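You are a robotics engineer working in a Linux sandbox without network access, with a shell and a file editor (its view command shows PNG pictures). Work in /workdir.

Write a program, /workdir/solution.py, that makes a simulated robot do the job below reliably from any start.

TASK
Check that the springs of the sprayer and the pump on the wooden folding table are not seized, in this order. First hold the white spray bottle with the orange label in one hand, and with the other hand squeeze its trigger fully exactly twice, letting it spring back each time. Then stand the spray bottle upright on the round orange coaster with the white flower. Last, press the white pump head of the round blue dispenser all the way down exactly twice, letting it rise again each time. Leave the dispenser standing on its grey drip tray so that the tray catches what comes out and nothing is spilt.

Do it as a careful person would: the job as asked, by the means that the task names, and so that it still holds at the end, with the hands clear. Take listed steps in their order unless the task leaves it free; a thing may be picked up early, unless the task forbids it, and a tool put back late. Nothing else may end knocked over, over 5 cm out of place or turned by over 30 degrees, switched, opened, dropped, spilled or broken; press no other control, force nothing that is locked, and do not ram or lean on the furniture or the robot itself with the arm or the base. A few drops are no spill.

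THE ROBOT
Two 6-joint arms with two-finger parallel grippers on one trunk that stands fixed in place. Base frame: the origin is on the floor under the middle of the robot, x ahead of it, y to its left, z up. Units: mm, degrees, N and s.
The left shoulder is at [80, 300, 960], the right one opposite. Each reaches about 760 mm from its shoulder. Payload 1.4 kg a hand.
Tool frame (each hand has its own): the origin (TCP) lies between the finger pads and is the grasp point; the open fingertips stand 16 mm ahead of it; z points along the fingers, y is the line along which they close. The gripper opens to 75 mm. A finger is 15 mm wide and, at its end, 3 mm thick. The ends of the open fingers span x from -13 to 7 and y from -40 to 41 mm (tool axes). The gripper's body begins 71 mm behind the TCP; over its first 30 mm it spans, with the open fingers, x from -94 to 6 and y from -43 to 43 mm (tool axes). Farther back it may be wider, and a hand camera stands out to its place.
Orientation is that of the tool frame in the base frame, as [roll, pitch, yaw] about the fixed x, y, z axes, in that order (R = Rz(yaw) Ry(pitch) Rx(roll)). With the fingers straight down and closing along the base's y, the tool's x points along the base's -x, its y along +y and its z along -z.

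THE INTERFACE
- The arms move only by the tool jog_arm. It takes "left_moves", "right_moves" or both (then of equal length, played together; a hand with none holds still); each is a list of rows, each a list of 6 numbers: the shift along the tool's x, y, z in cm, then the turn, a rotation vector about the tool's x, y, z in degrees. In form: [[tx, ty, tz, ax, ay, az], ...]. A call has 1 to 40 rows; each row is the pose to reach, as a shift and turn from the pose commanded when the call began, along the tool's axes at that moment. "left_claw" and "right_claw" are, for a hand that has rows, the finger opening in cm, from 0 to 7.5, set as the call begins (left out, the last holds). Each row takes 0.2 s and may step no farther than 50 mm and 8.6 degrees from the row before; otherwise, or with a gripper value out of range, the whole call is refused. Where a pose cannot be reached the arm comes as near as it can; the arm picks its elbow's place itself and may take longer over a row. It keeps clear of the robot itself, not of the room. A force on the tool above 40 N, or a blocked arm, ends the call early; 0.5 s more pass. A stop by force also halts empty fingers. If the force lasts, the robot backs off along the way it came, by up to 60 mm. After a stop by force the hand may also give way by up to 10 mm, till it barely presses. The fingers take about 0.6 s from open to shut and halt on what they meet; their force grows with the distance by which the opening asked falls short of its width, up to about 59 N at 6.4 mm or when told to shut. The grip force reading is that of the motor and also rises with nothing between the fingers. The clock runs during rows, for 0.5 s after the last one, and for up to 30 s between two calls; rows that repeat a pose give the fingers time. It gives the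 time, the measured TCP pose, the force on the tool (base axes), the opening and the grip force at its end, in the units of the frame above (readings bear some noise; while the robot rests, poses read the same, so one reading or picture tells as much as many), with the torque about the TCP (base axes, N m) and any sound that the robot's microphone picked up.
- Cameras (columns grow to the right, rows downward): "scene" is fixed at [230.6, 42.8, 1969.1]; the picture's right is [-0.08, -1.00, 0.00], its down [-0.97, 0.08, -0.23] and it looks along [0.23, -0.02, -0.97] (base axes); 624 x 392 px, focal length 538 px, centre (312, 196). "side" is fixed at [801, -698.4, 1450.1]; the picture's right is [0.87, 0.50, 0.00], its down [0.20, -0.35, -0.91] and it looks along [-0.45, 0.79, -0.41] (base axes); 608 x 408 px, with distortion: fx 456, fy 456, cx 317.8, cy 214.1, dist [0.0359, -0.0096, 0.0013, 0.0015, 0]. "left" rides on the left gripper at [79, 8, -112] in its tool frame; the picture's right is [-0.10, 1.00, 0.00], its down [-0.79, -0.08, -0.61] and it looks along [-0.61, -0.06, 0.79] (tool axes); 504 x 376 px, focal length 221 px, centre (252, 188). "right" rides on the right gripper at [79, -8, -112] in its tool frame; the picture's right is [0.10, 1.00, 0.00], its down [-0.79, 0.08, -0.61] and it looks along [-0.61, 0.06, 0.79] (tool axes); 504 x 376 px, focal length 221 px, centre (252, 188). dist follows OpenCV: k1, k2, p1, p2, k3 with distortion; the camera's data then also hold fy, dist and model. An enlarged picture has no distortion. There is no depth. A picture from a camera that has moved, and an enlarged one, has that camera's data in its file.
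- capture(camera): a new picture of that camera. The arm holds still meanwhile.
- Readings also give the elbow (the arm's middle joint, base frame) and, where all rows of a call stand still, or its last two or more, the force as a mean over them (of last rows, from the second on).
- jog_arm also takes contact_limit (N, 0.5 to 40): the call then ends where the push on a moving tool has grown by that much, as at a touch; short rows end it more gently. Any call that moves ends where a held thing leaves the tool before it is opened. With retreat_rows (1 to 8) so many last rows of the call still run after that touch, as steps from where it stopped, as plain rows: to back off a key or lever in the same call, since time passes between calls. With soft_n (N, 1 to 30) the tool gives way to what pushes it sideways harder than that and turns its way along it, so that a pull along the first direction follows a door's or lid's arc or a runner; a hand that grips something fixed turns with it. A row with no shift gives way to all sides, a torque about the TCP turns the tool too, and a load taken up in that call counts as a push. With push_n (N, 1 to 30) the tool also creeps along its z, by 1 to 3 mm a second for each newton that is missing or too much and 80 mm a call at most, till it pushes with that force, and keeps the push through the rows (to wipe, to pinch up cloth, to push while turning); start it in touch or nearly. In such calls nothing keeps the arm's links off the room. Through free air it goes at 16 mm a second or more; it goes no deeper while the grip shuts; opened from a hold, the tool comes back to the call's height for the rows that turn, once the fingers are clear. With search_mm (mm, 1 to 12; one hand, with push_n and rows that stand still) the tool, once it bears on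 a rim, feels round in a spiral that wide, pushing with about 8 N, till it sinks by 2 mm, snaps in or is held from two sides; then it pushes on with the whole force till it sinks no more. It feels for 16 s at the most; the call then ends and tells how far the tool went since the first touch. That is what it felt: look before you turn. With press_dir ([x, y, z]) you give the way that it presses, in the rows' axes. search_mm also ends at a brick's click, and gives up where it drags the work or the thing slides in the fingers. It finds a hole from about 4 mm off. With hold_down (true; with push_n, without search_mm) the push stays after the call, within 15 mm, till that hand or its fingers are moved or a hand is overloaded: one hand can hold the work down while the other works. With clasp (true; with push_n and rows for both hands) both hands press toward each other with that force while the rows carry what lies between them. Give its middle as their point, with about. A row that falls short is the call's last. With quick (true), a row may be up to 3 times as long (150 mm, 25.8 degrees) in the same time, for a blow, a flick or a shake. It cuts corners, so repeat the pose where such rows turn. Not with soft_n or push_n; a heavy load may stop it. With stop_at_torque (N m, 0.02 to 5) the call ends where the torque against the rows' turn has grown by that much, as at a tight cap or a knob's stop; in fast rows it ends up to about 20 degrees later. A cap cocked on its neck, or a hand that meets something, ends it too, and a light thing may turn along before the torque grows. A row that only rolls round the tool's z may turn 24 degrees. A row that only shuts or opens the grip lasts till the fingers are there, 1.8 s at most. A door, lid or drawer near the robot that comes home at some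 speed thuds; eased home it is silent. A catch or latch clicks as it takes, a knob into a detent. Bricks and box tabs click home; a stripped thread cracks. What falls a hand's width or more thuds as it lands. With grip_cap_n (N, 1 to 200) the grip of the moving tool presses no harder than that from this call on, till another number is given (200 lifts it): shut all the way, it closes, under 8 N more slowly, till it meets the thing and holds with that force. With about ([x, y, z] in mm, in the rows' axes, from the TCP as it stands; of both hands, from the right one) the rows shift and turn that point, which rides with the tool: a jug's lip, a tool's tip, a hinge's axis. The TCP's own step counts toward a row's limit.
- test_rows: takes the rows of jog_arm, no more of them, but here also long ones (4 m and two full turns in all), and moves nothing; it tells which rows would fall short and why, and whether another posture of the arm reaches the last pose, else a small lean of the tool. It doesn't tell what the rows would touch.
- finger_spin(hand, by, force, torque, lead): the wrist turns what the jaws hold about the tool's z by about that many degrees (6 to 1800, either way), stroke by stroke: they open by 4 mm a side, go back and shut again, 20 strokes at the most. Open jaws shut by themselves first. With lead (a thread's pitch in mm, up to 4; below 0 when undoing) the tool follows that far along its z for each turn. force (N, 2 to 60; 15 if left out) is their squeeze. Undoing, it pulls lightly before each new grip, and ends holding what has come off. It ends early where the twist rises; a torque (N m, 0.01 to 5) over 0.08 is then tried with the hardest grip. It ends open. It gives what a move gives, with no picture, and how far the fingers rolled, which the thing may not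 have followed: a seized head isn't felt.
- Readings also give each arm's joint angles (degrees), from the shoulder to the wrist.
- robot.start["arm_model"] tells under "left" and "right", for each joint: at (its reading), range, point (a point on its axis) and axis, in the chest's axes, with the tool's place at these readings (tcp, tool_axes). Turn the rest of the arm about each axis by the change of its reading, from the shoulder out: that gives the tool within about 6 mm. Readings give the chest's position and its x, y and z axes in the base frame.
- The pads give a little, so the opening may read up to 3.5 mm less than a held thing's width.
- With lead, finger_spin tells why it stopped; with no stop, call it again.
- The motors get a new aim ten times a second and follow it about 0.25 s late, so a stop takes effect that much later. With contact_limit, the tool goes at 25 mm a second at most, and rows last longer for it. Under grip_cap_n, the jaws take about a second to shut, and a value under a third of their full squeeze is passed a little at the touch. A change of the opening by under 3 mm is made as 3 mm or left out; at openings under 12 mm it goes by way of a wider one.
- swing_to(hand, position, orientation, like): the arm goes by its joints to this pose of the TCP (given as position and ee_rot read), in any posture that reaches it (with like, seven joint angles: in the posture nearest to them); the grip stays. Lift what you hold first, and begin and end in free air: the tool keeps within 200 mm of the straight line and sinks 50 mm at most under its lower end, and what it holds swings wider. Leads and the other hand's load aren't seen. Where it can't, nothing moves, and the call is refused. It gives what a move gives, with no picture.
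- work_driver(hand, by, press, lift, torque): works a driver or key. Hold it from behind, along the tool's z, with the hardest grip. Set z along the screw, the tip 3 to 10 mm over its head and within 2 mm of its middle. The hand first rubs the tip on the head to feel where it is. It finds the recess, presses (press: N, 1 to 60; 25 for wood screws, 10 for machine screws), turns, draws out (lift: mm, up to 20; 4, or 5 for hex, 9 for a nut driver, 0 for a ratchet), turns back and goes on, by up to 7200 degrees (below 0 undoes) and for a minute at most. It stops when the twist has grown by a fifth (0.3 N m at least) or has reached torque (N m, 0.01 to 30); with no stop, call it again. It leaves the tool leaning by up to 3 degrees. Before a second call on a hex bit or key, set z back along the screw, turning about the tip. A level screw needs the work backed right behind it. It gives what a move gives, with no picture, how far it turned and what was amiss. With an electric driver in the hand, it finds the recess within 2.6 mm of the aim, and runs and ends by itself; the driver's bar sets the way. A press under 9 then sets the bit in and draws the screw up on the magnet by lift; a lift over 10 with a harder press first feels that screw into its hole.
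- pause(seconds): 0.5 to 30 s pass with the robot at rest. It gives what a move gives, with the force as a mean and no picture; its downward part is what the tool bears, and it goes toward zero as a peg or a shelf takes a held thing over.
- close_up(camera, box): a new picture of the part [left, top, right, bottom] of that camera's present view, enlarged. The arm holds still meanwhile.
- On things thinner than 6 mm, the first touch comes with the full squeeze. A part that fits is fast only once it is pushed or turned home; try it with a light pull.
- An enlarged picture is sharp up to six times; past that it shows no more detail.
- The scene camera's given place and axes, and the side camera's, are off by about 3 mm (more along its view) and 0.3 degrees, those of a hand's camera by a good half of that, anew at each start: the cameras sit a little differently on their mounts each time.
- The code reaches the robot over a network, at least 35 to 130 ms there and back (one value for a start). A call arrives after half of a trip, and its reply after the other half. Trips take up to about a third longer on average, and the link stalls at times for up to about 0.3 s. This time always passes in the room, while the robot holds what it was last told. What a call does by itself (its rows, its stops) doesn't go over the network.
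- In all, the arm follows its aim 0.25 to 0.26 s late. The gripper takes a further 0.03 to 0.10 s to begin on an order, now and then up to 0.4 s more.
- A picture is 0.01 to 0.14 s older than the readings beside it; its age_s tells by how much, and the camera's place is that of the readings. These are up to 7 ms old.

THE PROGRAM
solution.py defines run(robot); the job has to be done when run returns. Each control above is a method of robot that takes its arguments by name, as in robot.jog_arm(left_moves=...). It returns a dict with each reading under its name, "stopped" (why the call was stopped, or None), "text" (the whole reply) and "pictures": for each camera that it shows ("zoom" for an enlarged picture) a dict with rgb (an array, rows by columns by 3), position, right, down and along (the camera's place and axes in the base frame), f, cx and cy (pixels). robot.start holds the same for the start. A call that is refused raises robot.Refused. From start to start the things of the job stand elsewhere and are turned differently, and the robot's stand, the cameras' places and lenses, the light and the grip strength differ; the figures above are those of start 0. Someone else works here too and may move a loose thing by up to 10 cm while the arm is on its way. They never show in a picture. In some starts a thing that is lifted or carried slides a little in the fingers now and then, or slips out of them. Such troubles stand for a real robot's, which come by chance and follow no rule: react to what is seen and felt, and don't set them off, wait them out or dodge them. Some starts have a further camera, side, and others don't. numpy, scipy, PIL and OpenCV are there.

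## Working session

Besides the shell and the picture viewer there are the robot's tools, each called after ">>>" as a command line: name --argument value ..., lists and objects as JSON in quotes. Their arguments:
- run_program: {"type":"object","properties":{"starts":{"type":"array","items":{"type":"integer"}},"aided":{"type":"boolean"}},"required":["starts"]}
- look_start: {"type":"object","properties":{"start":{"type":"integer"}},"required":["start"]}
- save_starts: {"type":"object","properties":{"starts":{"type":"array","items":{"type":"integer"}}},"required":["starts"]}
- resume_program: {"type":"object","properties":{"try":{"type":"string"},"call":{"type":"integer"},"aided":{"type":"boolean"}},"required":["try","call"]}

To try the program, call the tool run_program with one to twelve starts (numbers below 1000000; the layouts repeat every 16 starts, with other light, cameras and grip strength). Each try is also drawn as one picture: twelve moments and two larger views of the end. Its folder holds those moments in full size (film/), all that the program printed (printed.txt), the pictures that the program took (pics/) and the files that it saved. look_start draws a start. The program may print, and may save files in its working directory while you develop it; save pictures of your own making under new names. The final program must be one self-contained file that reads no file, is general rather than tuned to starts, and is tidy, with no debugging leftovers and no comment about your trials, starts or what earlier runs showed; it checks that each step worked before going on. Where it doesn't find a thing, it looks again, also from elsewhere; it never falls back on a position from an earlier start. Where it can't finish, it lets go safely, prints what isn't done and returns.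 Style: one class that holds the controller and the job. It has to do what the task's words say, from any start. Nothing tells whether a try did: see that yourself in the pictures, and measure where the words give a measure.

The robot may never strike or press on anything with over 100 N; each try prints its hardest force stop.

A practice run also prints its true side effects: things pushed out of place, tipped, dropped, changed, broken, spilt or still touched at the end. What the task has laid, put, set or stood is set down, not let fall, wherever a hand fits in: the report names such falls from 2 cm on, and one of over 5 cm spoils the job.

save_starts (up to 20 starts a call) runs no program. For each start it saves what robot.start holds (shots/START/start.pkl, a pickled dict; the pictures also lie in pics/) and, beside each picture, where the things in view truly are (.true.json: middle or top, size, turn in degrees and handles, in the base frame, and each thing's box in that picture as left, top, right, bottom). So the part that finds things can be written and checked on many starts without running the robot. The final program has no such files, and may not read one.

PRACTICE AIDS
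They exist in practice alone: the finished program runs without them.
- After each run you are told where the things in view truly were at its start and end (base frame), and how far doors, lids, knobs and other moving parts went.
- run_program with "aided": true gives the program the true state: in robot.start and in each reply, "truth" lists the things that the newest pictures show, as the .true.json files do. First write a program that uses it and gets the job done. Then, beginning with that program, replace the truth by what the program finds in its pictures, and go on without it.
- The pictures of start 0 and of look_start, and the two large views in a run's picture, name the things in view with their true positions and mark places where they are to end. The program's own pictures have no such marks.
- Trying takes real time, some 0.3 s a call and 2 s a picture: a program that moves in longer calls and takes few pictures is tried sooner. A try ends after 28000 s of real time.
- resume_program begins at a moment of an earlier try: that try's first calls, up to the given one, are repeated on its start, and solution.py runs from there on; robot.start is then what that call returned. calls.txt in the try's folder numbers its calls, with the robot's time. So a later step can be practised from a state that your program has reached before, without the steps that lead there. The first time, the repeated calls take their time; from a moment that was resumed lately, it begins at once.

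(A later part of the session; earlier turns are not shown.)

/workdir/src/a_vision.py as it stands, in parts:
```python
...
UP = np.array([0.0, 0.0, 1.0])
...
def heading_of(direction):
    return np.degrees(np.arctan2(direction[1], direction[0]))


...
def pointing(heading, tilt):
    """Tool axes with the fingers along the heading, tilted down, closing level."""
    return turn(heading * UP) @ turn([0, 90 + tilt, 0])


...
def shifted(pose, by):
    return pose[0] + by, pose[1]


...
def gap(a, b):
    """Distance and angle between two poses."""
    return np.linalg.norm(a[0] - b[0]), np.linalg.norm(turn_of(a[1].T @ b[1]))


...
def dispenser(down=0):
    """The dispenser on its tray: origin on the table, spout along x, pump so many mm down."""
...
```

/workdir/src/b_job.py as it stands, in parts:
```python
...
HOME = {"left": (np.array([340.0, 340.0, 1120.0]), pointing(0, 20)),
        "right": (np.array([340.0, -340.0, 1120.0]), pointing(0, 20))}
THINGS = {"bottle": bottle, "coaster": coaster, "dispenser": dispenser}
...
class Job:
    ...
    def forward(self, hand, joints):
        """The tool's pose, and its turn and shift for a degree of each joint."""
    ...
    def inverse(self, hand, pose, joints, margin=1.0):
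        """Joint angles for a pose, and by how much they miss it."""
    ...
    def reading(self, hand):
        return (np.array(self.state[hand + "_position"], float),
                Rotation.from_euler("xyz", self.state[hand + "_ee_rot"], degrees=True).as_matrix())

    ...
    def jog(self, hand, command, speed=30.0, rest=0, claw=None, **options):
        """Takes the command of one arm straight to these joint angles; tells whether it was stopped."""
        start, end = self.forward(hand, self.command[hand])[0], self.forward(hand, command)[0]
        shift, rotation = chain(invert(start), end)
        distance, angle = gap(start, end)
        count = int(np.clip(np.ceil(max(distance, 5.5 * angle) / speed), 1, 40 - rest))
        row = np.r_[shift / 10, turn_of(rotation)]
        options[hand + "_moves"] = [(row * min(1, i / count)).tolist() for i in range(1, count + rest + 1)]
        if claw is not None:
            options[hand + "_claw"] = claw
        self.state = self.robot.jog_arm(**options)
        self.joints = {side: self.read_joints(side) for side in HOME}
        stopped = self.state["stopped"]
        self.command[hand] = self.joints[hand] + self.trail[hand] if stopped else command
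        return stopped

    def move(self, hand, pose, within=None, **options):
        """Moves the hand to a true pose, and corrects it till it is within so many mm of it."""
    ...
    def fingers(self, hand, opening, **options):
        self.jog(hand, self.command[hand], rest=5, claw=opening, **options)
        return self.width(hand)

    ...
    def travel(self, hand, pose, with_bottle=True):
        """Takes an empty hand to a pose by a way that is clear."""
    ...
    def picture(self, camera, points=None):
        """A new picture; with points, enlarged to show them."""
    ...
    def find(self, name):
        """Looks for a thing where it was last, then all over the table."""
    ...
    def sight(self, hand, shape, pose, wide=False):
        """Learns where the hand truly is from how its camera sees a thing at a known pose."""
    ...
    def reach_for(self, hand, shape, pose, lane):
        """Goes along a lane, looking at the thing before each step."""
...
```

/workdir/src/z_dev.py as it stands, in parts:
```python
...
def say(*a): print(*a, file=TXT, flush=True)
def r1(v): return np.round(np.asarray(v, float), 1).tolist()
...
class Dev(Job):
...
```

View /workdir/pics/a.png

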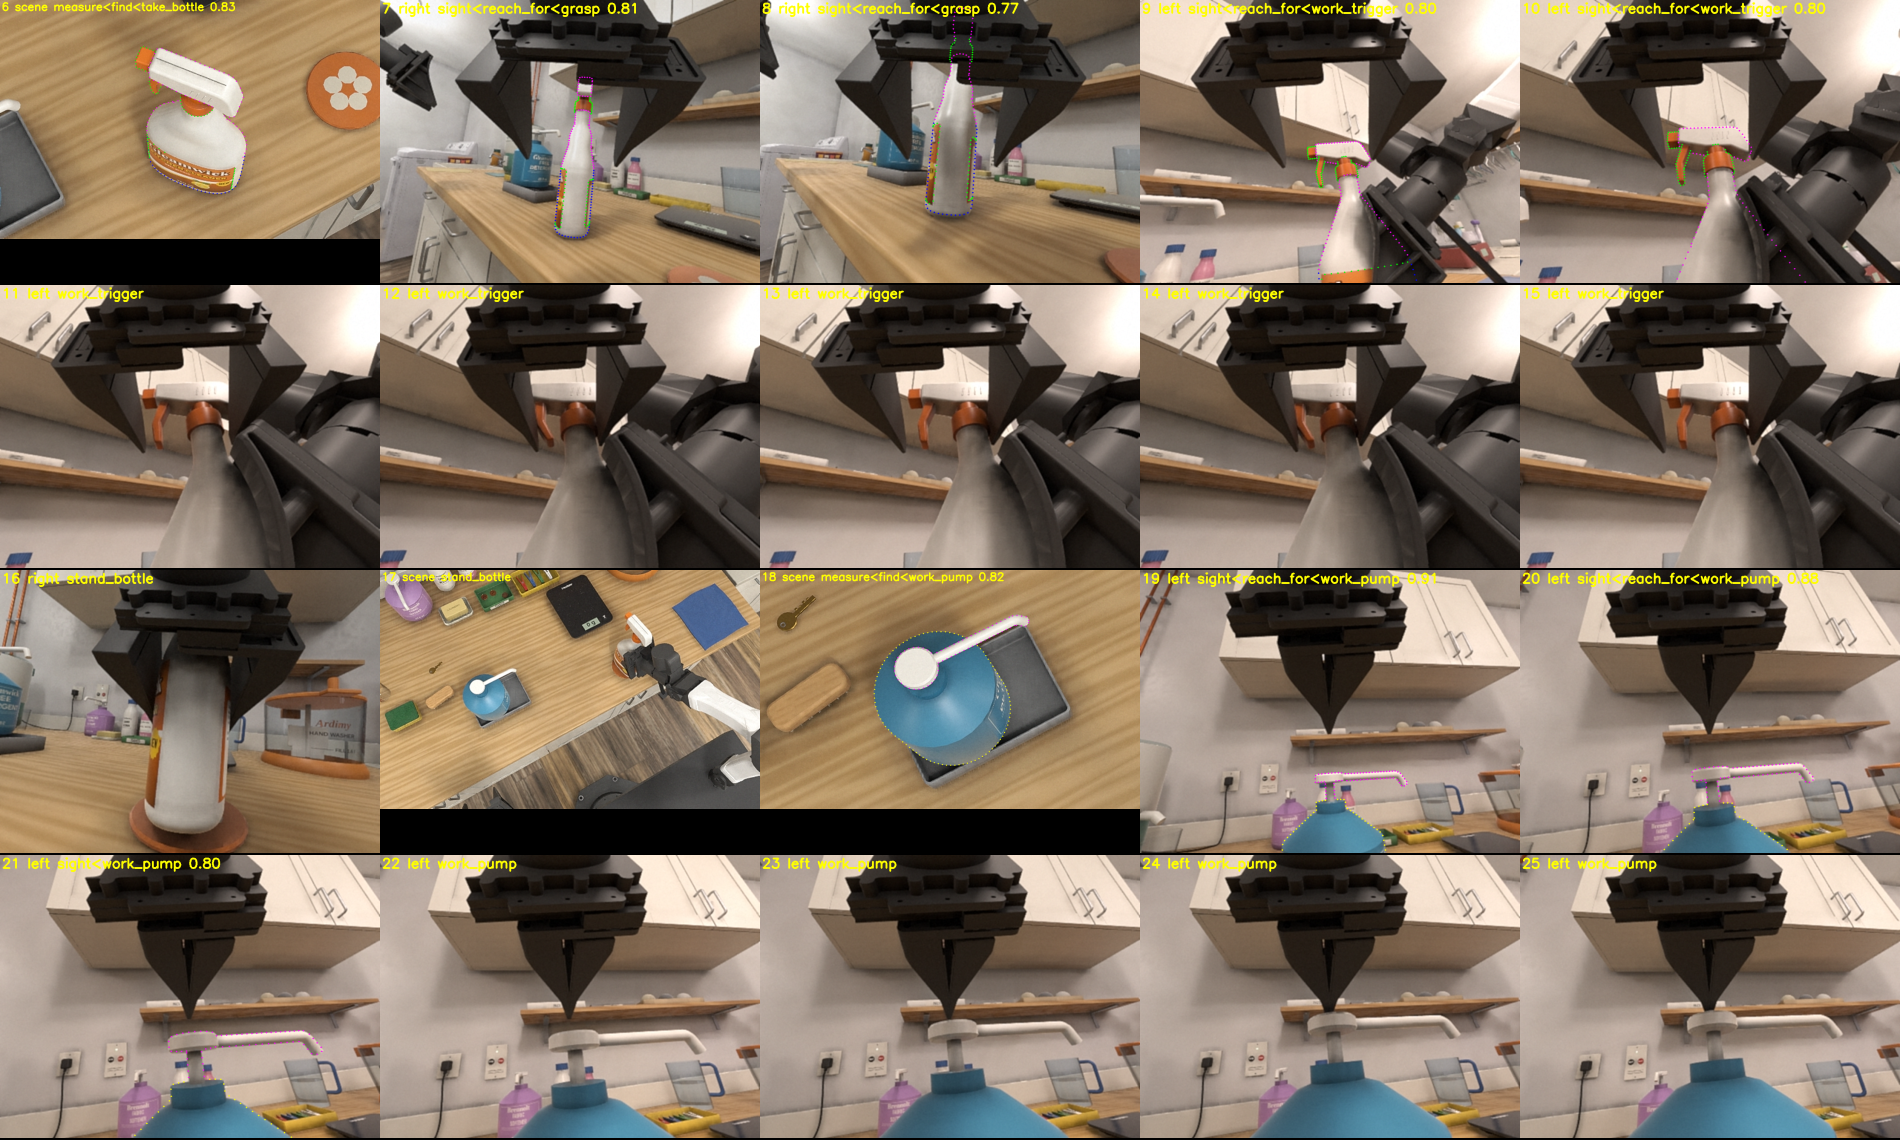

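```bash
cd /workdir && ls runs/007_start4 runs/007_start4/film && sed -n '1,3p;24,27p;76,78p' runs/007_start4/calls.txt | cut -c1-400
```

```text
runs/007_start4:
calls.txt
dev.txt
film
film.png
log.pkl
pics
printed.txt
solution.py

runs/007_start4/film:
00_0s.png
01_7s.png
02_8s.png
03_21s.png
04_32s.png
05_44s.png
06_50s.png
07_58s.png
08_70s.png
09_81s.png
10_91s.png
11_98s.png
1 1.2 s jog_arm
2 3.6 s jog_arm
3 4.7 s jog_arm
24 24.0 s jog_arm
25 25.0 s jog_arm
26 25.9 s jog_arm
27 26.8 s jog_arm
76 79.1 s capture
77 79.8 s jog_arm
78 79.9 s capture
```

View /workdir/runs/007_start4/film.png

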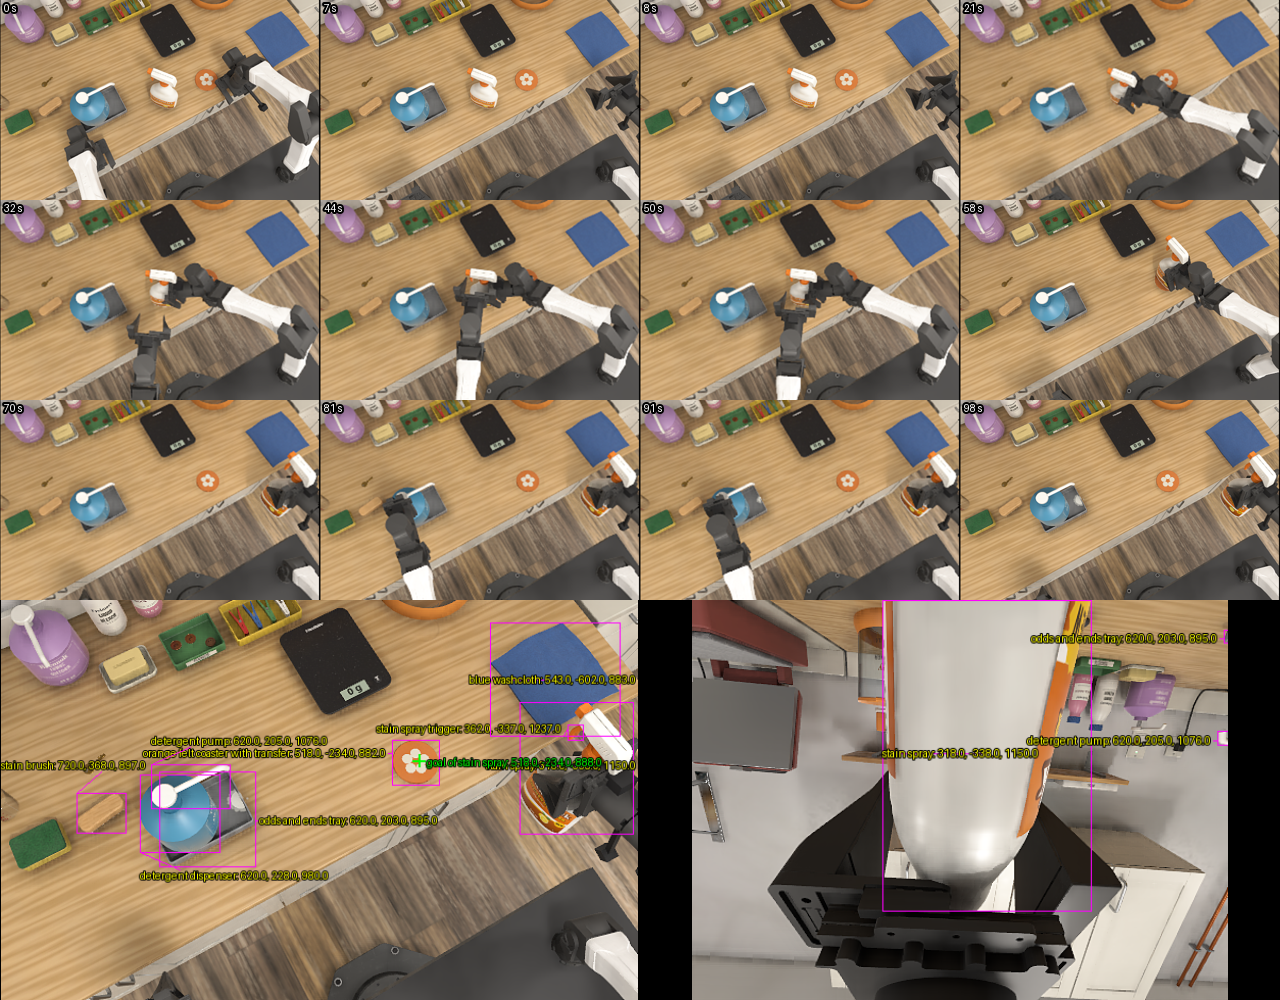

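```bash
cd /workdir && cat src/a_vision.py src/b_job.py src/z_dev.py > solution.py && cat >> solution.py <<'E'
def myrun(self):
    for hand in HOME:
        self.move(hand, shifted(self.pose(hand), (-10, 0, 110)), speed=40)
        self.move(hand, HOME[hand], speed=45)
    for name in THINGS: self.find(name)
    pose = self.things["dispenser"]
    heading = heading_of(pose[0] - self.arms["left"]["points"][0])
    lane = self.lane(pose, heading, 15, (130, 245), (60, 235), (14, 222))
    self.fingers("left", 0)
    self.travel("left", lane[0])
    self.reach_for("left", dispenser(), pose, lane)
    self.sight("left", dispenser(), pose)
    q0=self.joints['left']; top=self.command['left']; K=np.radians([80,80,80,10,10,10.])
    say('q0',r1(q0)); start=self.reading('left')
    for F in (2,4,7,10,13,16,19,22,25,28,31,22,14,7,0):
        down=np.clip(start[0][2]-self.reading('left')[0][2]+1,0,34) if F else 0
        q=self.inverse('left',shifted(start,-down*UP),q0)[0]
        tool,J=self.forward('left',q); tau=np.degrees(J[5])/1000*-F
        self.jog('left',q+tau/K+top-q0,speed=20,rest=2)
        tool,J=self.forward('left',self.joints['left']); s=self.state
        t=np.degrees(J[3:]).T@s['left_force']/1000+J[:3].T@s['left_moment']
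        say('   EXP',F,'e',r1(self.command['left']-self.joints['left']),'tau',np.round(t,2).tolist(),'ff',np.round(tau,2).tolist())
        self.picture('left')
    self.move("left", lane[0])
Dev.run=myrun
E
```

```text
(no output)
```

>>> run_program --starts '[4,8]' --aided true

```text
start 4: the program ran to its end; ended at 46 s after 50 calls; force stops 0; side effects: spilled 3 ml or g; detergent was pushed out of place; picture: runs/008_start4/film.png
truly, at the start (base frame, mm): stain spray middle [535.0, -32.0, 1015.0], turned -141.0 degrees; stain spray trigger middle [563.0, -9.0, 1105.0], turned to -0.0 degrees (shut 0.0, open 20.0); orange felt coaster with transfer middle [525.0, -232.0, 882.0], turned -29.0 degrees; detergent pump middle [620.0, 205.0, 1076.0], slid to -0.0 (shut 0.0, open 18.0); odds and ends tray middle [620.0, 203.0, 895.0], turned 90.0 degrees; detergent dispenser middle [620.0, 228.0, 980.0], turned 0.0 degrees; stain kit drawer middle [647.0, 360.0, 750.0], slid to 0.0 (shut 0.0, open 336.0); kitchen scale tare button middle [714.0, -257.0, 899.0], slid to -0.0 (shut 0.0, open 2.0); stain brush middle [720.0, 368.0, 897.0], turned -80.0 degrees; blue washcloth middle [543.0, -602.0, 883.0], its own corners [[436.0, -505.0, 883.0], [444.0, -703.0, 883.0], [643.0, -695.0, 884.0], [635.0, -498.0, 884.0]], 100% lying open; sock drawer middle [647.0, -80.0, 750.0], slid to -0.0 (shut 0.0, open 336.0); spare pacs drawer middle [647.0, -520.0, 750.0], slid to 0.0 (shut 0.0, open 336.0); sponge middle [720.0, 498.0, 896.0]; kitchen scale middle [800.0, -202.0, 889.0], turned -90.0 degrees; brass door key middle [835.0, 345.0, 881.0], turned -70.0 degrees
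truly, at the end (base frame, mm): stain spray middle [535.0, -32.0, 1015.0], turned -141.0 degrees; stain spray trigger middle [563.0, -9.0, 1105.0], turned to -0.0 degrees (shut 0.0, open 20.0); orange felt coaster with transfer middle [525.0, -232.0, 882.0], turned -29.0 degrees; detergent pump middle [627.0, 199.0, 1059.0], slid to -0.0 (shut 0.0, open 18.0); detergent dispenser middle [650.0, 222.0, 966.0], turned 0.0 degrees; odds and ends tray middle [657.0, 199.0, 895.0], turned 89.0 degrees; stain brush middle [720.0, 368.0, 897.0], turned -80.0 degrees; blue washcloth middle [543.0, -602.0, 883.0], its own corners [[436.0, -505.0, 883.0], [444.0, -703.0, 883.0], [643.0, -695.0, 884.0], [635.0, -498.0, 884.0]], 100% lying open; sponge middle [720.0, 498.0, 896.0]; brass door key middle [835.0, 345.0, 881.0], turned -70.0 degrees; kitchen scale tare button middle [714.0, -257.0, 899.0], slid to -0.0 (shut 0.0, open 2.0)
truly, parts that move: stain spray trigger turns from 0 (shut) to 20 (open) degrees: -0 at the start, -0 to -0 on the way, -0 at the end; detergent pump slides from 0 (shut) to 18 (open) mm: -0 at the start, -0 to 18 on the way, -0 at the end; stain kit drawer slides from 0 (shut) to 336 (open) mm: 0 at the start, 0 to 0 on the way, 0 at the end; kitchen scale tare button slides from 0 (shut) to 2 (open) mm: -0 at the start, -0 to -0 on the way, -0 at the end; sock drawer slides from 0 (shut) to 336 (open) mm: -0 at the start, -0 to -0 on the way, -0 at the end; spare pacs drawer slides from 0 (shut) to 336 (open) mm: 0 at the start, 0 to 0 on the way, 0 at the end

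start 8: the program ran to its end; ended at 48 s after 50 calls; force stops 1, the hardest at 143 N; side effects: detergent was pushed out of place; picture: runs/008_start8/film.png
truly, at the start (base frame, mm): stain spray middle [638.0, 5.0, 1015.0], turned 135.0 degrees; stain spray trigger middle [663.0, -21.0, 1105.0], turned to -0.0 degrees (shut 0.0, open 20.0); orange felt coaster with transfer middle [585.0, -251.0, 882.0], turned -31.0 degrees; detergent pump middle [720.0, 217.0, 1076.0], slid to -0.0 (shut 0.0, open 18.0); blue washcloth middle [643.0, -502.0, 883.0], its own corners [[536.0, -405.0, 883.0], [544.0, -603.0, 883.0], [743.0, -595.0, 884.0], [735.0, -398.0, 884.0]], 100% lying open; odds and ends tray middle [720.0, 215.0, 895.0], turned 90.0 degrees; detergent dispenser middle [720.0, 240.0, 980.0], turned 0.0 degrees; spare pacs drawer middle [747.0, -420.0, 750.0], slid to 0.0 (shut 0.0, open 336.0); stain kit drawer middle [747.0, 460.0, 750.0], slid to 0.0 (shut 0.0, open 336.0); kitchen scale tare button middle [814.0, -245.0, 899.0], slid to -0.0 (shut 0.0, open 2.0); stain brush middle [820.0, 380.0, 897.0], turned -80.0 degrees
truly, at the end (base frame, mm): stain spray middle [638.0, 5.0, 1015.0], turned 135.0 degrees; stain spray trigger middle [663.0, -21.0, 1105.0], turned to -0.0 degrees (shut 0.0, open 20.0); orange felt coaster with transfer middle [585.0, -251.0, 882.0], turned -31.0 degrees; detergent pump middle [740.0, 211.0, 1059.0], slid to -0.0 (shut 0.0, open 18.0); detergent dispenser middle [763.0, 233.0, 966.0], turned 2.0 degrees; odds and ends tray middle [770.0, 210.0, 895.0], turned 91.0 degrees; stain brush middle [820.0, 380.0, 897.0], turned -80.0 degrees; sponge middle [820.0, 510.0, 896.0]; blue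 washcloth middle [643.0, -502.0, 883.0], its own corners [[536.0, -405.0, 883.0], [544.0, -603.0, 883.0], [743.0, -595.0, 884.0], [735.0, -398.0, 884.0]], 100% lying open
truly, parts that move: stain spray trigger turns from 0 (shut) to 20 (open) degrees: -0 at the start, -0 to -0 on the way, -0 at the end; detergent pump slides from 0 (shut) to 18 (open) mm: -0 at the start, -0 to 17.6 on the way, -0 at the end; spare pacs drawer slides from 0 (shut) to 336 (open) mm: 0 at the start, 0 to 0 on the way, 0 at the end; stain kit drawer slides from 0 (shut) to 336 (open) mm: 0 at the start, 0 to 0 on the way, 0 at the end; kitchen scale tare button slides from 0 (shut) to 2 (open) mm: -0 at the start, -0 to -0 on the way, -0 at the end; sock drawer slides from 0 (shut) to 336 (open) mm: -0 at the start, -0 to -0 on the way, -0 at the end
```

```bash
cd /workdir && for s in 4 8; do sed -n '/q0/,$p' runs/008_start$s/dev.txt | cut -c1-190; done
```

```text
q0 [7.0, 10.8, 93.7, -2.8, 88.3, 0.9]
 20  18.8 L myrun [604.4, 234.4, 1094.6] h-7 t16.2 lag [0.4, -1.9, -11.9] F [-1.6, 0.6, 1.4] w 0.0 41.6  
        TRUE detergent pump 0.4
   EXP 2 e [0.2, 0.8, 0.2, 0.7, 0.1, 0.2] tau [-0.2, -0.96, -0.46, -0.12, 0.04, -0.01] ff [0.0, 1.06, 0.96, 0.45, 0.0, -0.0]
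 22  20.2 L myrun [606.1, 233.4, 1089.9] h-7 t15.3 lag [-6.8, -0.2, -40.0] F [-1.9, 0.5, 2.8] w 0.0 42.1  
        TRUE detergent pump 3.2
   EXP 4 e [0.2, 1.5, 1.4, 3.7, 0.2, 0.1] tau [-0.1, -1.78, -1.13, -0.45, 0.0, -0.02] ff [0.0, 2.11, 1.91, 0.91, 0.0, -0.0]
 24  21.6 L myrun [605.8, 233.4, 1085.0] h-7 t15.6 lag [-16.9, 1.2, -72.0] F [0.5, 1.3, 7.1] w 0.0 41.1  
        TRUE detergent pump 6.6
   EXP 7 e [0.2, 2.6, 2.7, 7.1, 0.2, 0.1] tau [-0.74, -3.67, -3.39, -1.59, 0.22, -0.06] ff [0.0, 3.7, 3.35, 1.58, 0.01, -0.01]
 26  23.0 L myrun [605.9, 233.3, 1079.1] h-7 t15.5 lag [-30.5, 3.1, -101.7] F [-2.3, 0.3, 8.4] w 0.0 41.6  
        TRUE detergent pump 9.6
   EXP 10 e [0.1, 3.7, 3.5, 11.4, 0.2, 0.1] tau [0.02, -4.82, -3.78, -1.72, -0.03, -0.01] ff [0.0, 5.28, 4.78, 2.26, 0.01, -0.01]
 28  24.4 L myrun [605.8, 232.7, 1073.5] h-7 t15.5 lag [-46.7, 5.8, -130.9] F [-1.6, 0.3, 13.3] w 0.0 41.5  
        TRUE detergent pump 12.8
   EXP 13 e [0.1, 4.8, 4.6, 15.2, 0.3, -0.0] tau [-0.06, -7.26, -6.13, -2.84, -0.0, 0.01] ff [0.0, 6.86, 6.2, 2.94, 0.01, -0.01]
 30  25.8 L myrun [606.3, 233.1, 1066.7] h-7 t15.1 lag [-66.1, 7.9, -156.4] F [1.0, 0.3, 15.9] w 0.0 41.3  
        TRUE detergent pump 16.5
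   EXP 16 e [0.2, 5.9, 5.1, 20.1, 0.4, 0.0] tau [-0.24, -8.35, -7.73, -3.72, 0.05, 0.01] ff [0.0, 8.45, 7.62, 3.62, 0.02, -0.01]
 32  27.2 L myrun [605.1, 233.0, 1061.4] h-7 t16.1 lag [-85.2, 10.6, -177.1] F [-0.6, 1.0, 17.5] w 0.0 40.8  
        TRUE detergent pump 18.0
   EXP 19 e [0.1, 6.8, 6.3, 22.9, 0.2, 0.0] tau [-0.48, -9.51, -8.35, -4.01, 0.1, -0.02] ff [0.0, 10.03, 9.04, 4.3, 0.02, -0.02]
 34  29.1 L myrun [613.0, 233.3, 1086.8] h-7 t10.1 lag [-113.6, 13.1, -225.2] F [-3.9, 0.7, 0.8] w 0.0 41.3 stopped in row 4 (left hand): the arm was blocked (hand on something outside); the
        TRUE detergent pump 5.7
   EXP 22 e [0.2, 0.2, -0.5, -0.5, 0.2, 0.3] tau [-0.08, -1.17, -0.11, -0.05, -0.01, -0.01] ff [0.0, 11.61, 10.47, 4.98, 0.03, -0.02]
        TRUE detergent pump 3.7
 36  33.3 L myrun [465.8, 251.7, 888.8] h-7 t61.9 lag [6.2, -2.9, -25.8] F [-5.6, 1.9, 10.9] w 0.0 41.2  
        TRUE detergent pump -0.0
        TRUE odds and ends tray [627.0, 203.0, 895.0, 89.0, 0]
        TRUE detergent dispenser [621.0, 226.0, 966.0, 0.0, 14]
   EXP 25 e [0.3, 5.1, -1.5, -1.2, 0.1, 0.4] tau [-0.5, -3.89, -1.64, 0.48, 0.19, -0.04] ff [0.0, 13.2, 11.94, 5.66, 0.03, -0.02]
 38  34.9 L myrun [462.8, 252.0, 885.9] h-6 t61.4 lag [-19.5, 0.5, -54.0] F [-2.5, 0.5, 21.1] w 0.0 41.5  
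   EXP 28 e [0.3, 7.3, 0.7, 0.9, 0.0, 0.3] tau [-0.05, -7.95, -5.84, -1.07, -0.07, 0.01] ff [0.0, 14.78, 13.33, 6.34, 0.03, -0.03]
 40  36.3 L myrun [460.0, 251.9, 881.7] h-7 t62.1 lag [-42.0, 3.8, -63.9] F [1.2, -0.1, 24.0] w 0.0 42.0  
   EXP 31 e [0.2, 8.2, 1.3, 4.9, 0.1, 0.3] tau [-0.01, -9.29, -7.9, -2.14, -0.01, -0.03] ff [0.0, 16.37, 14.76, 7.02, 0.04, -0.03]
 42  38.3 L myrun [466.2, 251.6, 889.1] h-7 t60.4 lag [24.4, -5.2, -20.6] F [-7.0, 0.5, 13.9] w 0.0 41.3  
   EXP 22 e [0.3, 5.3, -1.2, -6.2, 0.1, 0.4] tau [0.14, -4.82, -2.09, 0.6, -0.03, 0.02] ff [0.0, 11.61, 10.47, 4.98, 0.03, -0.02]
 44  40.3 L myrun [511.3, 246.7, 906.9] h-6 t50.3 lag [33.8, -7.1, 24.2] F [-3.6, -0.2, -0.3] w 0.0 41.7  
   EXP 14 e [0.3, 1.1, -2.3, -6.9, 0.0, 0.3] tau [0.32, 0.33, 1.21, 0.84, -0.11, 0.01] ff [0.0, 7.39, 6.66, 3.17, 0.02, -0.01]
 46  42.1 L myrun [539.2, 243.6, 933.7] h-7 t42.7 lag [41.8, -8.4, 64.8] F [-5.0, 1.1, -4.2] w 0.0 41.3  
        TRUE odds and ends tray [628.0, 203.0, 895.0, 89.0, 0]
   EXP 7 e [0.4, -1.1, -3.0, -10.6, 0.2, 0.4] tau [-0.18, 1.99, 2.99, 1.59, 0.04, -0.04] ff [0.0, 3.7, 3.33, 1.58, 0.01, -0.01]
 48  44.4 L myrun [593.5, 236.1, 1046.5] h-7 t25.7 lag [12.9, -3.9, 60.7] F [-6.9, 0.3, -4.8] w 0.0 41.6  
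        TRUE detergent dispenser [652.0, 221.0, 966.0, 0.0, 14]
        TRUE odds and ends tray [658.0, 199.0, 895.0, 89.0, 0]
   EXP 0 e [0.2, -2.3, -0.8, -8.7, -0.1, 0.4] tau [0.31, 1.73, 3.2, 1.88, -0.09, 0.03] ff [-0.0, -0.0, -0.0, -0.0, -0.0, 0.0]
 50  46.0 L myrun [498.1, 247.0, 1161.6] h-7 t10.9 lag [-6.5, 0.9, 17.3] F [3.8, -1.4, 1.8] w 0.0 41.3  
        TRUE detergent dispenser [650.0, 222.0, 966.0, 0.0, 14]
        TRUE odds and ends tray [657.0, 199.0, 895.0, 89.0, 0]
cpu 2.6173081099999997
q0 [5.5, 38.1, 57.1, 9.1, 90.2, -3.4]
 20  19.5 L myrun [705.4, 236.4, 1094.1] h-6 t15.7 lag [-2.1, 0.4, -24.2] F [3.4, -0.2, 3.6] w 0.0 42.1  
        TRUE detergent pump 1.4
   EXP 2 e [-0.0, 1.2, 0.3, 2.2, -0.1, -0.0] tau [-0.06, -1.77, -1.89, -1.11, -0.01, 0.02] ff [0.0, 1.27, 0.94, 0.44, -0.0, 0.01]
 22  20.9 L myrun [707.0, 235.8, 1090.4] h-6 t15.4 lag [-9.3, 1.4, -52.0] F [-0.3, -0.3, 5.0] w 0.0 42.0  
        TRUE detergent pump 3.6
   EXP 4 e [-0.1, 1.7, 2.2, 4.2, -0.2, -0.1] tau [0.21, -3.18, -2.31, -1.05, -0.06, 0.02] ff [0.0, 2.54, 1.89, 0.89, -0.0, 0.01]
 24  22.5 L myrun [707.8, 236.1, 1084.7] h-6 t15.3 lag [-21.2, 2.1, -85.8] F [1.7, -0.6, 8.0] w 0.0 42.1  
        TRUE detergent pump 7.5
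   EXP 7 e [0.0, 3.0, 2.7, 8.8, 0.1, -0.1] tau [0.27, -4.87, -3.92, -1.96, -0.07, 0.06] ff [0.0, 4.44, 3.31, 1.55, -0.01, 0.02]
 26  24.1 L myrun [708.8, 235.8, 1077.9] h-6 t14.9 lag [-36.5, 3.7, -118.7] F [3.7, 0.5, 10.7] w 0.0 42.1  
        TRUE detergent pump 11.0
   EXP 10 e [0.0, 4.3, 3.2, 13.6, 0.1, -0.0] tau [-0.55, -6.5, -5.51, -2.87, 0.13, -0.03] ff [0.0, 6.34, 4.74, 2.22, -0.01, 0.03]
 28  25.7 L myrun [709.6, 235.0, 1072.3] h-6 t14.5 lag [-54.8, 6.1, -152.0] F [3.8, 0.1, 13.1] w 0.0 42.2  
        TRUE detergent pump 14.7
   EXP 13 e [-0.1, 5.5, 4.4, 17.6, 0.0, -0.0] tau [-0.29, -8.04, -6.69, -3.42, 0.06, -0.02] ff [0.0, 8.24, 6.16, 2.89, -0.01, 0.03]
 30  27.3 L myrun [708.8, 235.9, 1065.2] h-6 t14.9 lag [-74.1, 7.0, -180.2] F [-0.3, 0.8, 15.0] w 0.0 42.4  
        TRUE detergent pump 17.6
   EXP 16 e [0.0, 7.0, 5.3, 21.2, -0.0, -0.0] tau [-0.48, -9.83, -7.31, -3.52, 0.1, -0.03] ff [0.0, 10.15, 7.59, 3.55, -0.01, 0.04]
 32  29.2 L myrun [714.7, 235.0, 1102.2] h-6 t7.6 lag [-102.0, 9.9, -248.9] F [-9.8, 1.5, -1.5] w 0.0 42.3 stopped in row 4 (left hand): the arm was blocked (hand on something outside); the 
        TRUE detergent pump -0.0
   EXP 19 e [-0.1, 0.2, -0.5, 0.5, -0.1, -0.1] tau [-0.39, -0.52, 1.34, 1.03, 0.11, -0.05] ff [0.0, 12.05, 9.01, 4.22, -0.02, 0.05]
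 34  31.9 L myrun [664.4, 238.6, 1012.8] h-6 t30.1 lag [-64.5, 7.5, -150.9] F [-1.7, 1.0, -1.5] w 0.0 0.1 stopped in row 11 (left hand): the force on the tool passed its limit at 143 N (the 
        TRUE detergent dispenser [734.0, 238.0, 966.0, 0.0, 14]
        TRUE odds and ends tray [739.0, 214.0, 895.0, 89.0, 0]
   EXP 22 e [-0.1, 0.2, -0.5, 0.5, -0.1, -0.1] tau [-0.54, 0.84, 0.99, 0.61, 0.17, -0.02] ff [0.0, 13.95, 10.37, 4.88, -0.02, 0.06]
 36  35.3 L myrun [606.1, 243.3, 892.7] h-7 t53.8 lag [-42.1, 6.2, -85.1] F [-9.8, 0.2, 14.0] w 0.0 0.1  
   EXP 25 e [-0.1, 6.8, 3.6, 2.9, 0.3, -0.2] tau [0.41, -6.88, -2.49, 0.59, -0.07, -0.0] ff [0.0, 15.85, 11.86, 5.55, -0.02, 0.06]
 38  36.7 L myrun [605.3, 243.2, 891.6] h-7 t54.5 lag [-66.9, 8.6, -103.0] F [-5.2, 1.4, 18.2] w 0.0 0.1  
   EXP 28 e [-0.1, 7.6, 5.4, 5.6, 0.2, -0.2] tau [-0.49, -9.33, -5.03, -0.71, 0.15, -0.05] ff [0.0, 17.76, 13.28, 6.22, -0.02, 0.07]
 40  38.2 L myrun [602.6, 242.9, 888.8] h-7 t55.2 lag [-90.6, 11.4, -116.5] F [-3.1, 1.3, 20.6] w 0.0 0.0  
   EXP 31 e [-0.2, 8.9, 6.2, 9.0, 0.3, -0.2] tau [-0.5, -10.77, -6.44, -1.45, 0.12, -0.07] ff [0.0, 19.66, 14.7, 6.88, -0.02, 0.08]
 42  40.4 L myrun [607.0, 243.7, 893.7] h-7 t53.7 lag [-18.5, 3.5, -64.1] F [-3.3, 0.1, 13.1] w 0.0 0.0  
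   EXP 22 e [-0.1, 5.3, 2.9, -1.1, 0.2, -0.2] tau [0.13, -6.58, -3.61, -0.48, -0.03, 0.0] ff [0.0, 13.95, 10.43, 4.89, -0.02, 0.06]
 44  42.4 L myrun [651.0, 240.6, 921.6] h-6 t41.7 lag [-5.1, 1.3, -20.6] F [-5.7, -0.3, -0.5] w 0.0 0.1  
   EXP 14 e [-0.0, 1.5, 0.7, 0.3, 0.0, -0.3] tau [0.49, 0.55, 1.56, 1.22, -0.14, 0.05] ff [0.0, 8.88, 6.64, 3.11, -0.01, 0.04]
 46  44.4 L myrun [671.6, 238.2, 958.9] h-6 t34.1 lag [12.0, 0.3, 18.0] F [1.4, 0.6, -2.2] w 0.0 0.0  
        TRUE detergent dispenser [751.0, 236.0, 966.0, 1.0, 14]
        TRUE odds and ends tray [757.0, 212.0, 895.0, 90.0, 0]
   EXP 7 e [-0.2, -0.2, -0.6, -3.5, -0.2, -0.3] tau [-0.39, 1.48, 0.83, 0.32, 0.06, -0.06] ff [0.0, 4.44, 3.32, 1.55, -0.01, 0.02]
 48  46.8 L myrun [707.4, 235.8, 1110.0] h-6 t13.2 lag [-0.0, 0.6, -14.0] F [-0.1, -0.7, -1.6] w 0.0 0.1  
        TRUE detergent dispenser [763.0, 233.0, 966.0, 2.0, 14]
        TRUE odds and ends tray [770.0, 210.0, 895.0, 91.0, 0]
   EXP 0 e [-0.0, 0.8, -0.0, 1.3, -0.0, -0.3] tau [0.4, 0.95, 0.7, 0.3, -0.07, 0.08] ff [-0.0, -0.0, -0.0, -0.0, 0.0, -0.0]
 50  48.4 L myrun [587.7, 248.8, 1125.3] h-5 t13.9 lag [1.2, 1.8, -12.5] F [7.5, -0.9, 3.9] w 0.0 0.2  
cpu 2.954991627
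```

```bash
cd /workdir && grep -h "stopped in" runs/008_start*/dev.txt | cut -c100-900; python -c "
import pickle
d=pickle.load(open('shots/0/start.pkl','rb'));print(d['text'][-900:])"
```

```text
0.0 41.3 stopped in row 4 (left hand): the arm was blocked (hand on something outside); the commanded pose is now the measured one 
.0 42.3 stopped in row 4 (left hand): the arm was blocked (hand on something outside); the commanded pose is now the measured one 
.0 0.1 stopped in row 11 (left hand): the force on the tool passed its limit at 143 N (the readings are from after the stop); the commanded pose is now the measured one 
time: 0.0
left_position: [308.8, 303.0, 885.9]
left_ee_rot: [179.5, 0.8, -179.8]
left_force: [-0.1, -0.4, 1.1]
left_moment: [-0.01, -0.01, -0.03]
left_gripper_width: 75.1
left_finger_force: 0.2
left_joint angles: [-0.3, 7.7, 0.0, 118.1, 53.4, 90.5, -0.1]
left_elbow: [115.9, 300.1, 1222.1]
right_position: [306.1, -300.6, 884.5]
right_ee_rot: [179.5, 0.3, -179.9]
right_force: [-0.5, -0.9, -0.4]
right_moment: [0.02, -0.01, 0.03]
right_gripper_width: 75.1
right_finger_force: 0.1
right_joint angles: [-0.4, 7.9, 0.0, 118.4, 53.5, 89.5, -0.5]
right_elbow: [115.9, -300.1, 1221.8]
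chest position: [0.1, -0.0, 959.9]
chest axes: [[1.0, 0.0, 0.0], [0.0, 1.0, 0.0], [0.0, 0.0, 1.0]]
```

```bash
cd /workdir && sed -i 's/self.command\[hand\] = self.joints\[hand\] + self.trail\[hand\] if stopped else command/self.command[hand] = self.joints[hand] if stopped else command/' src/b_job.py && cat src/a_vision.py src/b_job.py src/z_dev.py > solution.py && cat >> solution.py <<'E'
def myrun(self):
    for hand in HOME:
        self.move(hand, shifted(self.pose(hand), (-10, 0, 110)), speed=40)
        self.move(hand, HOME[hand], speed=45)
    h='right'; K=np.radians([80,80,80,10,10,10.]); self.fingers(h,0)
    for tilt,steps,kw in ((40,range(3,34,3),{}),(75,range(4,34,4),{}),(40,(15,28),{}),(40,range(3,34,6),dict(push_n=1))):
        P=(np.array([540,-370,915.]),pointing(0,tilt))
        self.move(h,shifted(P,30*UP)); self.move(h,P,3)
        for i in range(12):
            z=self.reading(h)[0][2]; self.jog(h,self.inverse(h,shifted(self.forward(h,self.command[h])[0],-8*UP),self.command[h])[0])
            if i>1 and z-self.reading(h)[0][2]<3: break
        q=self.joints[h]; top=self.command[h]; say('TILT',tilt,kw)
        for F in steps:
            tool,J=self.forward(h,q); tau=np.degrees(J[5])/1000*-F
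            k=dict(push_n=min(30,F),press_dir=(self.forward(h,self.command[h])[0][1].T@-UP).tolist()) if kw else {}
            st=self.jog(h,q+tau/K,speed=20,rest=2,**k)
            say('   EXP',F,'e',r1(q+tau/K-self.joints[h]),'lag',round(gap(self.forward(h,q+tau/K)[0],self.reading(h))[0]),self.state['right_force'],(st or '')[:70])
            if st: break
        if not st and not kw: self.jog(h,q,speed=20)
        if kw: break
        self.move(h,shifted(P,30*UP),3)
Dev.run=myrun
E
```

```text
(no output)
```

>>> run_program --starts '[5]' --aided true

```text
start 5: the program ran to its end; ended at 89 s after 70 calls; force stops 0; side effects: none; picture: runs/009_start5/film.png
truly, at the start (base frame, mm): stain spray middle [537.0, 22.0, 1015.0], turned 6.0 degrees; stain spray trigger middle [500.0, 18.0, 1105.0], turned to -0.0 degrees (shut 0.0, open 20.0); orange felt coaster with transfer middle [457.0, -80.0, 882.0], turned 177.0 degrees; detergent pump middle [559.0, 177.0, 1076.0], slid to -0.0 (shut 0.0, open 18.0); odds and ends tray middle [559.0, 175.0, 895.0], turned 90.0 degrees; detergent dispenser middle [559.0, 200.0, 980.0], turned 0.0 degrees; kitchen scale tare button middle [653.0, -285.0, 899.0], slid to -0.0 (shut 0.0, open 2.0); stain brush middle [659.0, 340.0, 897.0], turned -80.0 degrees; stain kit drawer middle [647.0, 360.0, 750.0], slid to 0.0 (shut 0.0, open 336.0); sponge middle [659.0, 470.0, 896.0]; blue washcloth middle [543.0, -602.0, 883.0], its own corners [[436.0, -505.0, 883.0], [444.0, -703.0, 883.0], [643.0, -695.0, 884.0], [635.0, -498.0, 884.0]], 100% lying open; kitchen scale middle [739.0, -230.0, 889.0], turned -90.0 degrees; spare pacs drawer middle [647.0, -520.0, 750.0], slid to 0.0 (shut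 0.0, open 336.0); sock drawer middle [647.0, -80.0, 750.0], slid to -0.0 (shut 0.0, open 336.0); dosing cup middle [769.0, 510.0, 910.0], turned -90.0 degrees; brass door key middle [835.0, 345.0, 881.0], turned -70.0 degrees
truly, at the end (base frame, mm): stain spray middle [537.0, 22.0, 1015.0], turned 6.0 degrees; stain spray trigger middle [500.0, 18.0, 1105.0], turned to -0.0 degrees (shut 0.0, open 20.0); orange felt coaster with transfer middle [457.0, -80.0, 882.0], turned 177.0 degrees; detergent pump middle [559.0, 177.0, 1076.0], slid to -0.0 (shut 0.0, open 18.0); kitchen scale tare button middle [653.0, -285.0, 899.0], slid to -0.0 (shut 0.0, open 2.0); blue washcloth middle [543.0, -602.0, 883.0], its own corners [[436.0, -505.0, 883.0], [444.0, -703.0, 883.0], [643.0, -695.0, 884.0], [635.0, -498.0, 884.0]], 100% lying open; kitchen scale middle [739.0, -230.0, 889.0], turned -90.0 degrees; detergent dispenser middle [559.0, 200.0, 980.0], turned 0.0 degrees; sock drawer middle [647.0, -80.0, 750.0], slid to -0.0 (shut 0.0, open 336.0); hand crank washer middle [850.0, -520.0, 967.0], turned -90.0 degrees; odds and ends tray middle [559.0, 175.0, 895.0], turned 90.0 degrees; hand washer crank middle [839.0, -535.0, 1001.0], turned to -0.1 degrees (shut 0.0, open 360.0); hand crank washer lid middle [830.0, -520.0, 1056.0], turned to -0.0 degrees (shut 0.0, open 105.0); stain brush middle [659.0, 340.0, 897.0], turned -80.0 degrees; sponge middle [659.0, 470.0, 896.0]; clothes peg leg middle [922.0, -201.0, 889.0], turned to -0.0 degrees (shut 0.0, open 22.0)
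truly, parts that move: stain spray trigger turns from 0 (shut) to 20 (open) degrees: -0 at the start, -0 to -0 on the way, -0 at the end; detergent pump slides from 0 (shut) to 18 (open) mm: -0 at the start, -0 to -0 on the way, -0 at the end; kitchen scale tare button slides from 0 (shut) to 2 (open) mm: -0 at the start, -0 to -0 on the way, -0 at the end; stain kit drawer slides from 0 (shut) to 336 (open) mm: 0 at the start, 0 to 0 on the way, 0 at the end; spare pacs drawer slides from 0 (shut) to 336 (open) mm: 0 at the start, 0 to 0 on the way, 0 at the end; sock drawer slides from 0 (shut) to 336 (open) mm: -0 at the start, -0 to -0 on the way, -0 at the end; hand washer crank turns from 0 (shut) to 360 (open) degrees: -0.1 at the start, -0.1 to -0.1 on the way, -0.1 at the end; clothes peg leg turns from 0 (shut) to 22 (open) degrees: -0 at the start, -0 to -0 on the way, -0 at the end
```

```bash
cd /workdir && grep -E "EXP|TILT|Error" runs/009_start5/dev.txt | cut -c1-190
```

```text
TILT 40 {}
   EXP 3 e [-0.0, 1.0, 0.8, 2.6, 0.2, -0.1] lag 25 [-0.4, -0.6, 3.2] 
   EXP 6 e [0.1, 2.0, 1.6, 5.0, 0.6, 0.1] lag 48 [-1.2, 1.2, 4.0] 
   EXP 9 e [-0.1, 3.0, 2.1, 8.0, 0.6, -0.1] lag 72 [1.3, -0.3, 9.3] 
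   EXP 12 e [-0.1, 3.9, 3.0, 10.2, 0.8, -0.1] lag 94 [-3.1, -0.5, 11.3] 
   EXP 15 e [-0.0, 5.0, 3.6, 12.9, 1.1, -0.1] lag 116 [0.5, 0.6, 13.5] 
   EXP 18 e [-0.2, 5.9, 4.4, 15.4, 1.2, -0.3] lag 138 [-1.5, -0.4, 16.5] 
   EXP 21 e [-0.0, 6.7, 5.0, 17.9, 1.6, -0.1] lag 156 [-2.1, 1.0, 18.0] 
   EXP 24 e [0.1, 7.3, 5.7, 20.4, 1.9, -0.1] lag 175 [0.7, 0.0, 20.4] 
   EXP 27 e [-0.1, 8.3, 6.5, 23.0, 2.0, -0.2] lag 195 [1.9, -0.8, 23.6] 
   EXP 30 e [-0.0, 10.0, 6.8, 31.1, 2.4, -0.0] lag 239 [-4.1, 0.6, 2.2] stopped in row 4 (right hand): the arm was blocked (hand on something 
TILT 75 {}
   EXP 4 e [0.0, 0.6, 2.0, -0.7, 0.1, -0.1] lag 15 [-0.3, -0.7, 7.5] 
   EXP 8 e [0.0, 1.6, 3.2, -0.8, 0.1, -0.0] lag 30 [0.1, -0.1, 11.4] 
   EXP 12 e [0.1, 3.0, 3.8, -0.3, 0.2, 0.0] lag 45 [-0.1, -0.7, 14.6] 
   EXP 16 e [0.0, 4.6, 3.9, 0.6, 0.1, -0.0] lag 60 [2.7, -1.2, 19.5] 
   EXP 20 e [0.0, 6.0, 4.3, 1.0, 0.1, -0.0] lag 73 [-0.4, -0.2, 21.8] 
   EXP 24 e [0.0, 7.1, 4.8, 1.6, 0.2, 0.0] lag 85 [1.7, -0.3, 26.6] 
   EXP 28 e [0.1, 8.3, 5.1, 2.4, 0.2, 0.0] lag 97 [0.2, -0.8, 29.3] 
   EXP 32 e [0.0, 9.6, 5.7, 3.0, 0.2, -0.0] lag 111 [4.1, -0.8, 34.7] 
TILT 40 {}
   EXP 15 e [-0.0, 4.9, 4.0, 12.0, 0.9, -0.2] lag 114 [4.5, -0.4, 12.0] 
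   EXP 28 e [-0.1, 9.2, 6.4, 28.9, 1.8, 0.1] lag 224 [-4.5, 0.5, 1.4] stopped in row 8 (right hand): the arm was blocked (hand on something 
TILT 40 {'push_n': 1}
   EXP 3 e [0.2, 0.9, 1.2, 1.6, 0.5, -0.1] lag 23 [3.3, 0.2, 6.3] 
   EXP 9 e [-0.1, 3.0, 2.0, 7.4, 0.8, -0.3] lag 68 [-2.9, 0.7, 11.6] 
   EXP 15 e [0.1, 4.9, 3.2, 12.8, 1.4, -0.3] lag 111 [0.0, -0.1, 17.3] 
   EXP 21 e [0.1, 6.3, 4.5, 18.1, 2.0, -0.4] lag 150 [3.0, -0.9, 21.3] 
   EXP 27 e [0.1, 9.0, 5.4, 27.5, 2.5, -0.3] lag 209 [-4.1, 1.2, 0.3] stopped in row 5 (right hand): the arm was blocked (hand on something 
```

```bash
cd /workdir && python - <<'E'
s=open('solution.py').read()
s=s.replace("for tilt,steps,kw in ((40,range(3,34,3),{}),(75,range(4,34,4),{}),(40,(15,28),{}),(40,range(3,34,6),dict(push_n=1))):","for x,tilt,steps,kw in ((690,55,[10,18]+list(range(22,40,2)),{}),(450,32,[8,14]+list(range(18,34,1)),{})):")
s=s.replace("np.array([540,-370,915.])","np.array([x,-390,915.])")
open('solution.py','w').write(s)
E
```

```text
(no output)
```

>>> run_program --starts '[5]' --aided true

```text
start 5: the program ran to its end; ended at 10 s after 5 calls; force stops 0; side effects: none; picture: runs/010_start5/film.png
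truly, at the start (base frame, mm): stain spray middle [537.0, 22.0, 1015.0], turned 6.0 degrees; stain spray trigger middle [500.0, 18.0, 1105.0], turned to -0.0 degrees (shut 0.0, open 20.0); orange felt coaster with transfer middle [457.0, -80.0, 882.0], turned 177.0 degrees; detergent pump middle [559.0, 177.0, 1076.0], slid to -0.0 (shut 0.0, open 18.0); odds and ends tray middle [559.0, 175.0, 895.0], turned 90.0 degrees; detergent dispenser middle [559.0, 200.0, 980.0], turned 0.0 degrees; kitchen scale tare button middle [653.0, -285.0, 899.0], slid to -0.0 (shut 0.0, open 2.0); stain brush middle [659.0, 340.0, 897.0], turned -80.0 degrees; stain kit drawer middle [647.0, 360.0, 750.0], slid to 0.0 (shut 0.0, open 336.0); sponge middle [659.0, 470.0, 896.0]; blue washcloth middle [543.0, -602.0, 883.0], its own corners [[436.0, -505.0, 883.0], [444.0, -703.0, 883.0], [643.0, -695.0, 884.0], [635.0, -498.0, 884.0]], 100% lying open; kitchen scale middle [739.0, -230.0, 889.0], turned -90.0 degrees; spare pacs drawer middle [647.0, -520.0, 750.0], slid to 0.0 (shut 0.0, open 336.0); sock drawer middle [647.0, -80.0, 750.0], slid to -0.0 (shut 0.0, open 336.0); dosing cup middle [769.0, 510.0, 910.0], turned -90.0 degrees; brass door key middle [835.0, 345.0, 881.0], turned -70.0 degrees
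truly, at the end (base frame, mm): stain spray middle [537.0, 22.0, 1015.0], turned 6.0 degrees; stain spray trigger middle [500.0, 18.0, 1105.0], turned to -0.0 degrees (shut 0.0, open 20.0); orange felt coaster with transfer middle [457.0, -80.0, 882.0], turned 177.0 degrees; detergent pump middle [559.0, 177.0, 1076.0], slid to -0.0 (shut 0.0, open 18.0); detergent dispenser middle [559.0, 200.0, 980.0], turned 0.0 degrees; odds and ends tray middle [559.0, 175.0, 895.0], turned 90.0 degrees; stain brush middle [659.0, 340.0, 897.0], turned -80.0 degrees; kitchen scale tare button middle [653.0, -285.0, 899.0], slid to -0.0 (shut 0.0, open 2.0); sponge middle [659.0, 470.0, 896.0]; blue washcloth middle [543.0, -602.0, 883.0], its own corners [[436.0, -505.0, 883.0], [444.0, -703.0, 883.0], [643.0, -695.0, 884.0], [635.0, -498.0, 884.0]], 100% lying open
truly, parts that move: stain spray trigger turns from 0 (shut) to 20 (open) degrees: -0 at the start, -0 to -0 on the way, -0 at the end; detergent pump slides from 0 (shut) to 18 (open) mm: -0 at the start, -0 to -0 on the way, -0 at the end; kitchen scale tare button slides from 0 (shut) to 2 (open) mm: -0 at the start, -0 to -0 on the way, -0 at the end; stain kit drawer slides from 0 (shut) to 336 (open) mm: 0 at the start, 0 to 0 on the way, 0 at the end; spare pacs drawer slides from 0 (shut) to 336 (open) mm: 0 at the start, 0 to 0 on the way, 0 at the end; sock drawer slides from 0 (shut) to 336 (open) mm: -0 at the start, -0 to -0 on the way, -0 at the end
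ile "solution.py", line 809, in myrun
    self.move(h,shifted(P,30*UP)); self.move(h,P,3)
    ~~~~~~~~~^^^^^^^^^^^^^^^^^^^^
  File "solution.py", line 460, in move
    raise RuntimeError(f"the {hand} hand cannot reach where it has to go")
RuntimeError: the right hand cannot reach where it has to go
```

```bash
cd /workdir && grep -E "EXP|TILT|Error" runs/010_start5/dev.txt | cut -c1-190
```

```text
    raise RuntimeError(f"the {hand} hand cannot reach where it has to go")
RuntimeError: the right hand cannot reach where it has to go
```

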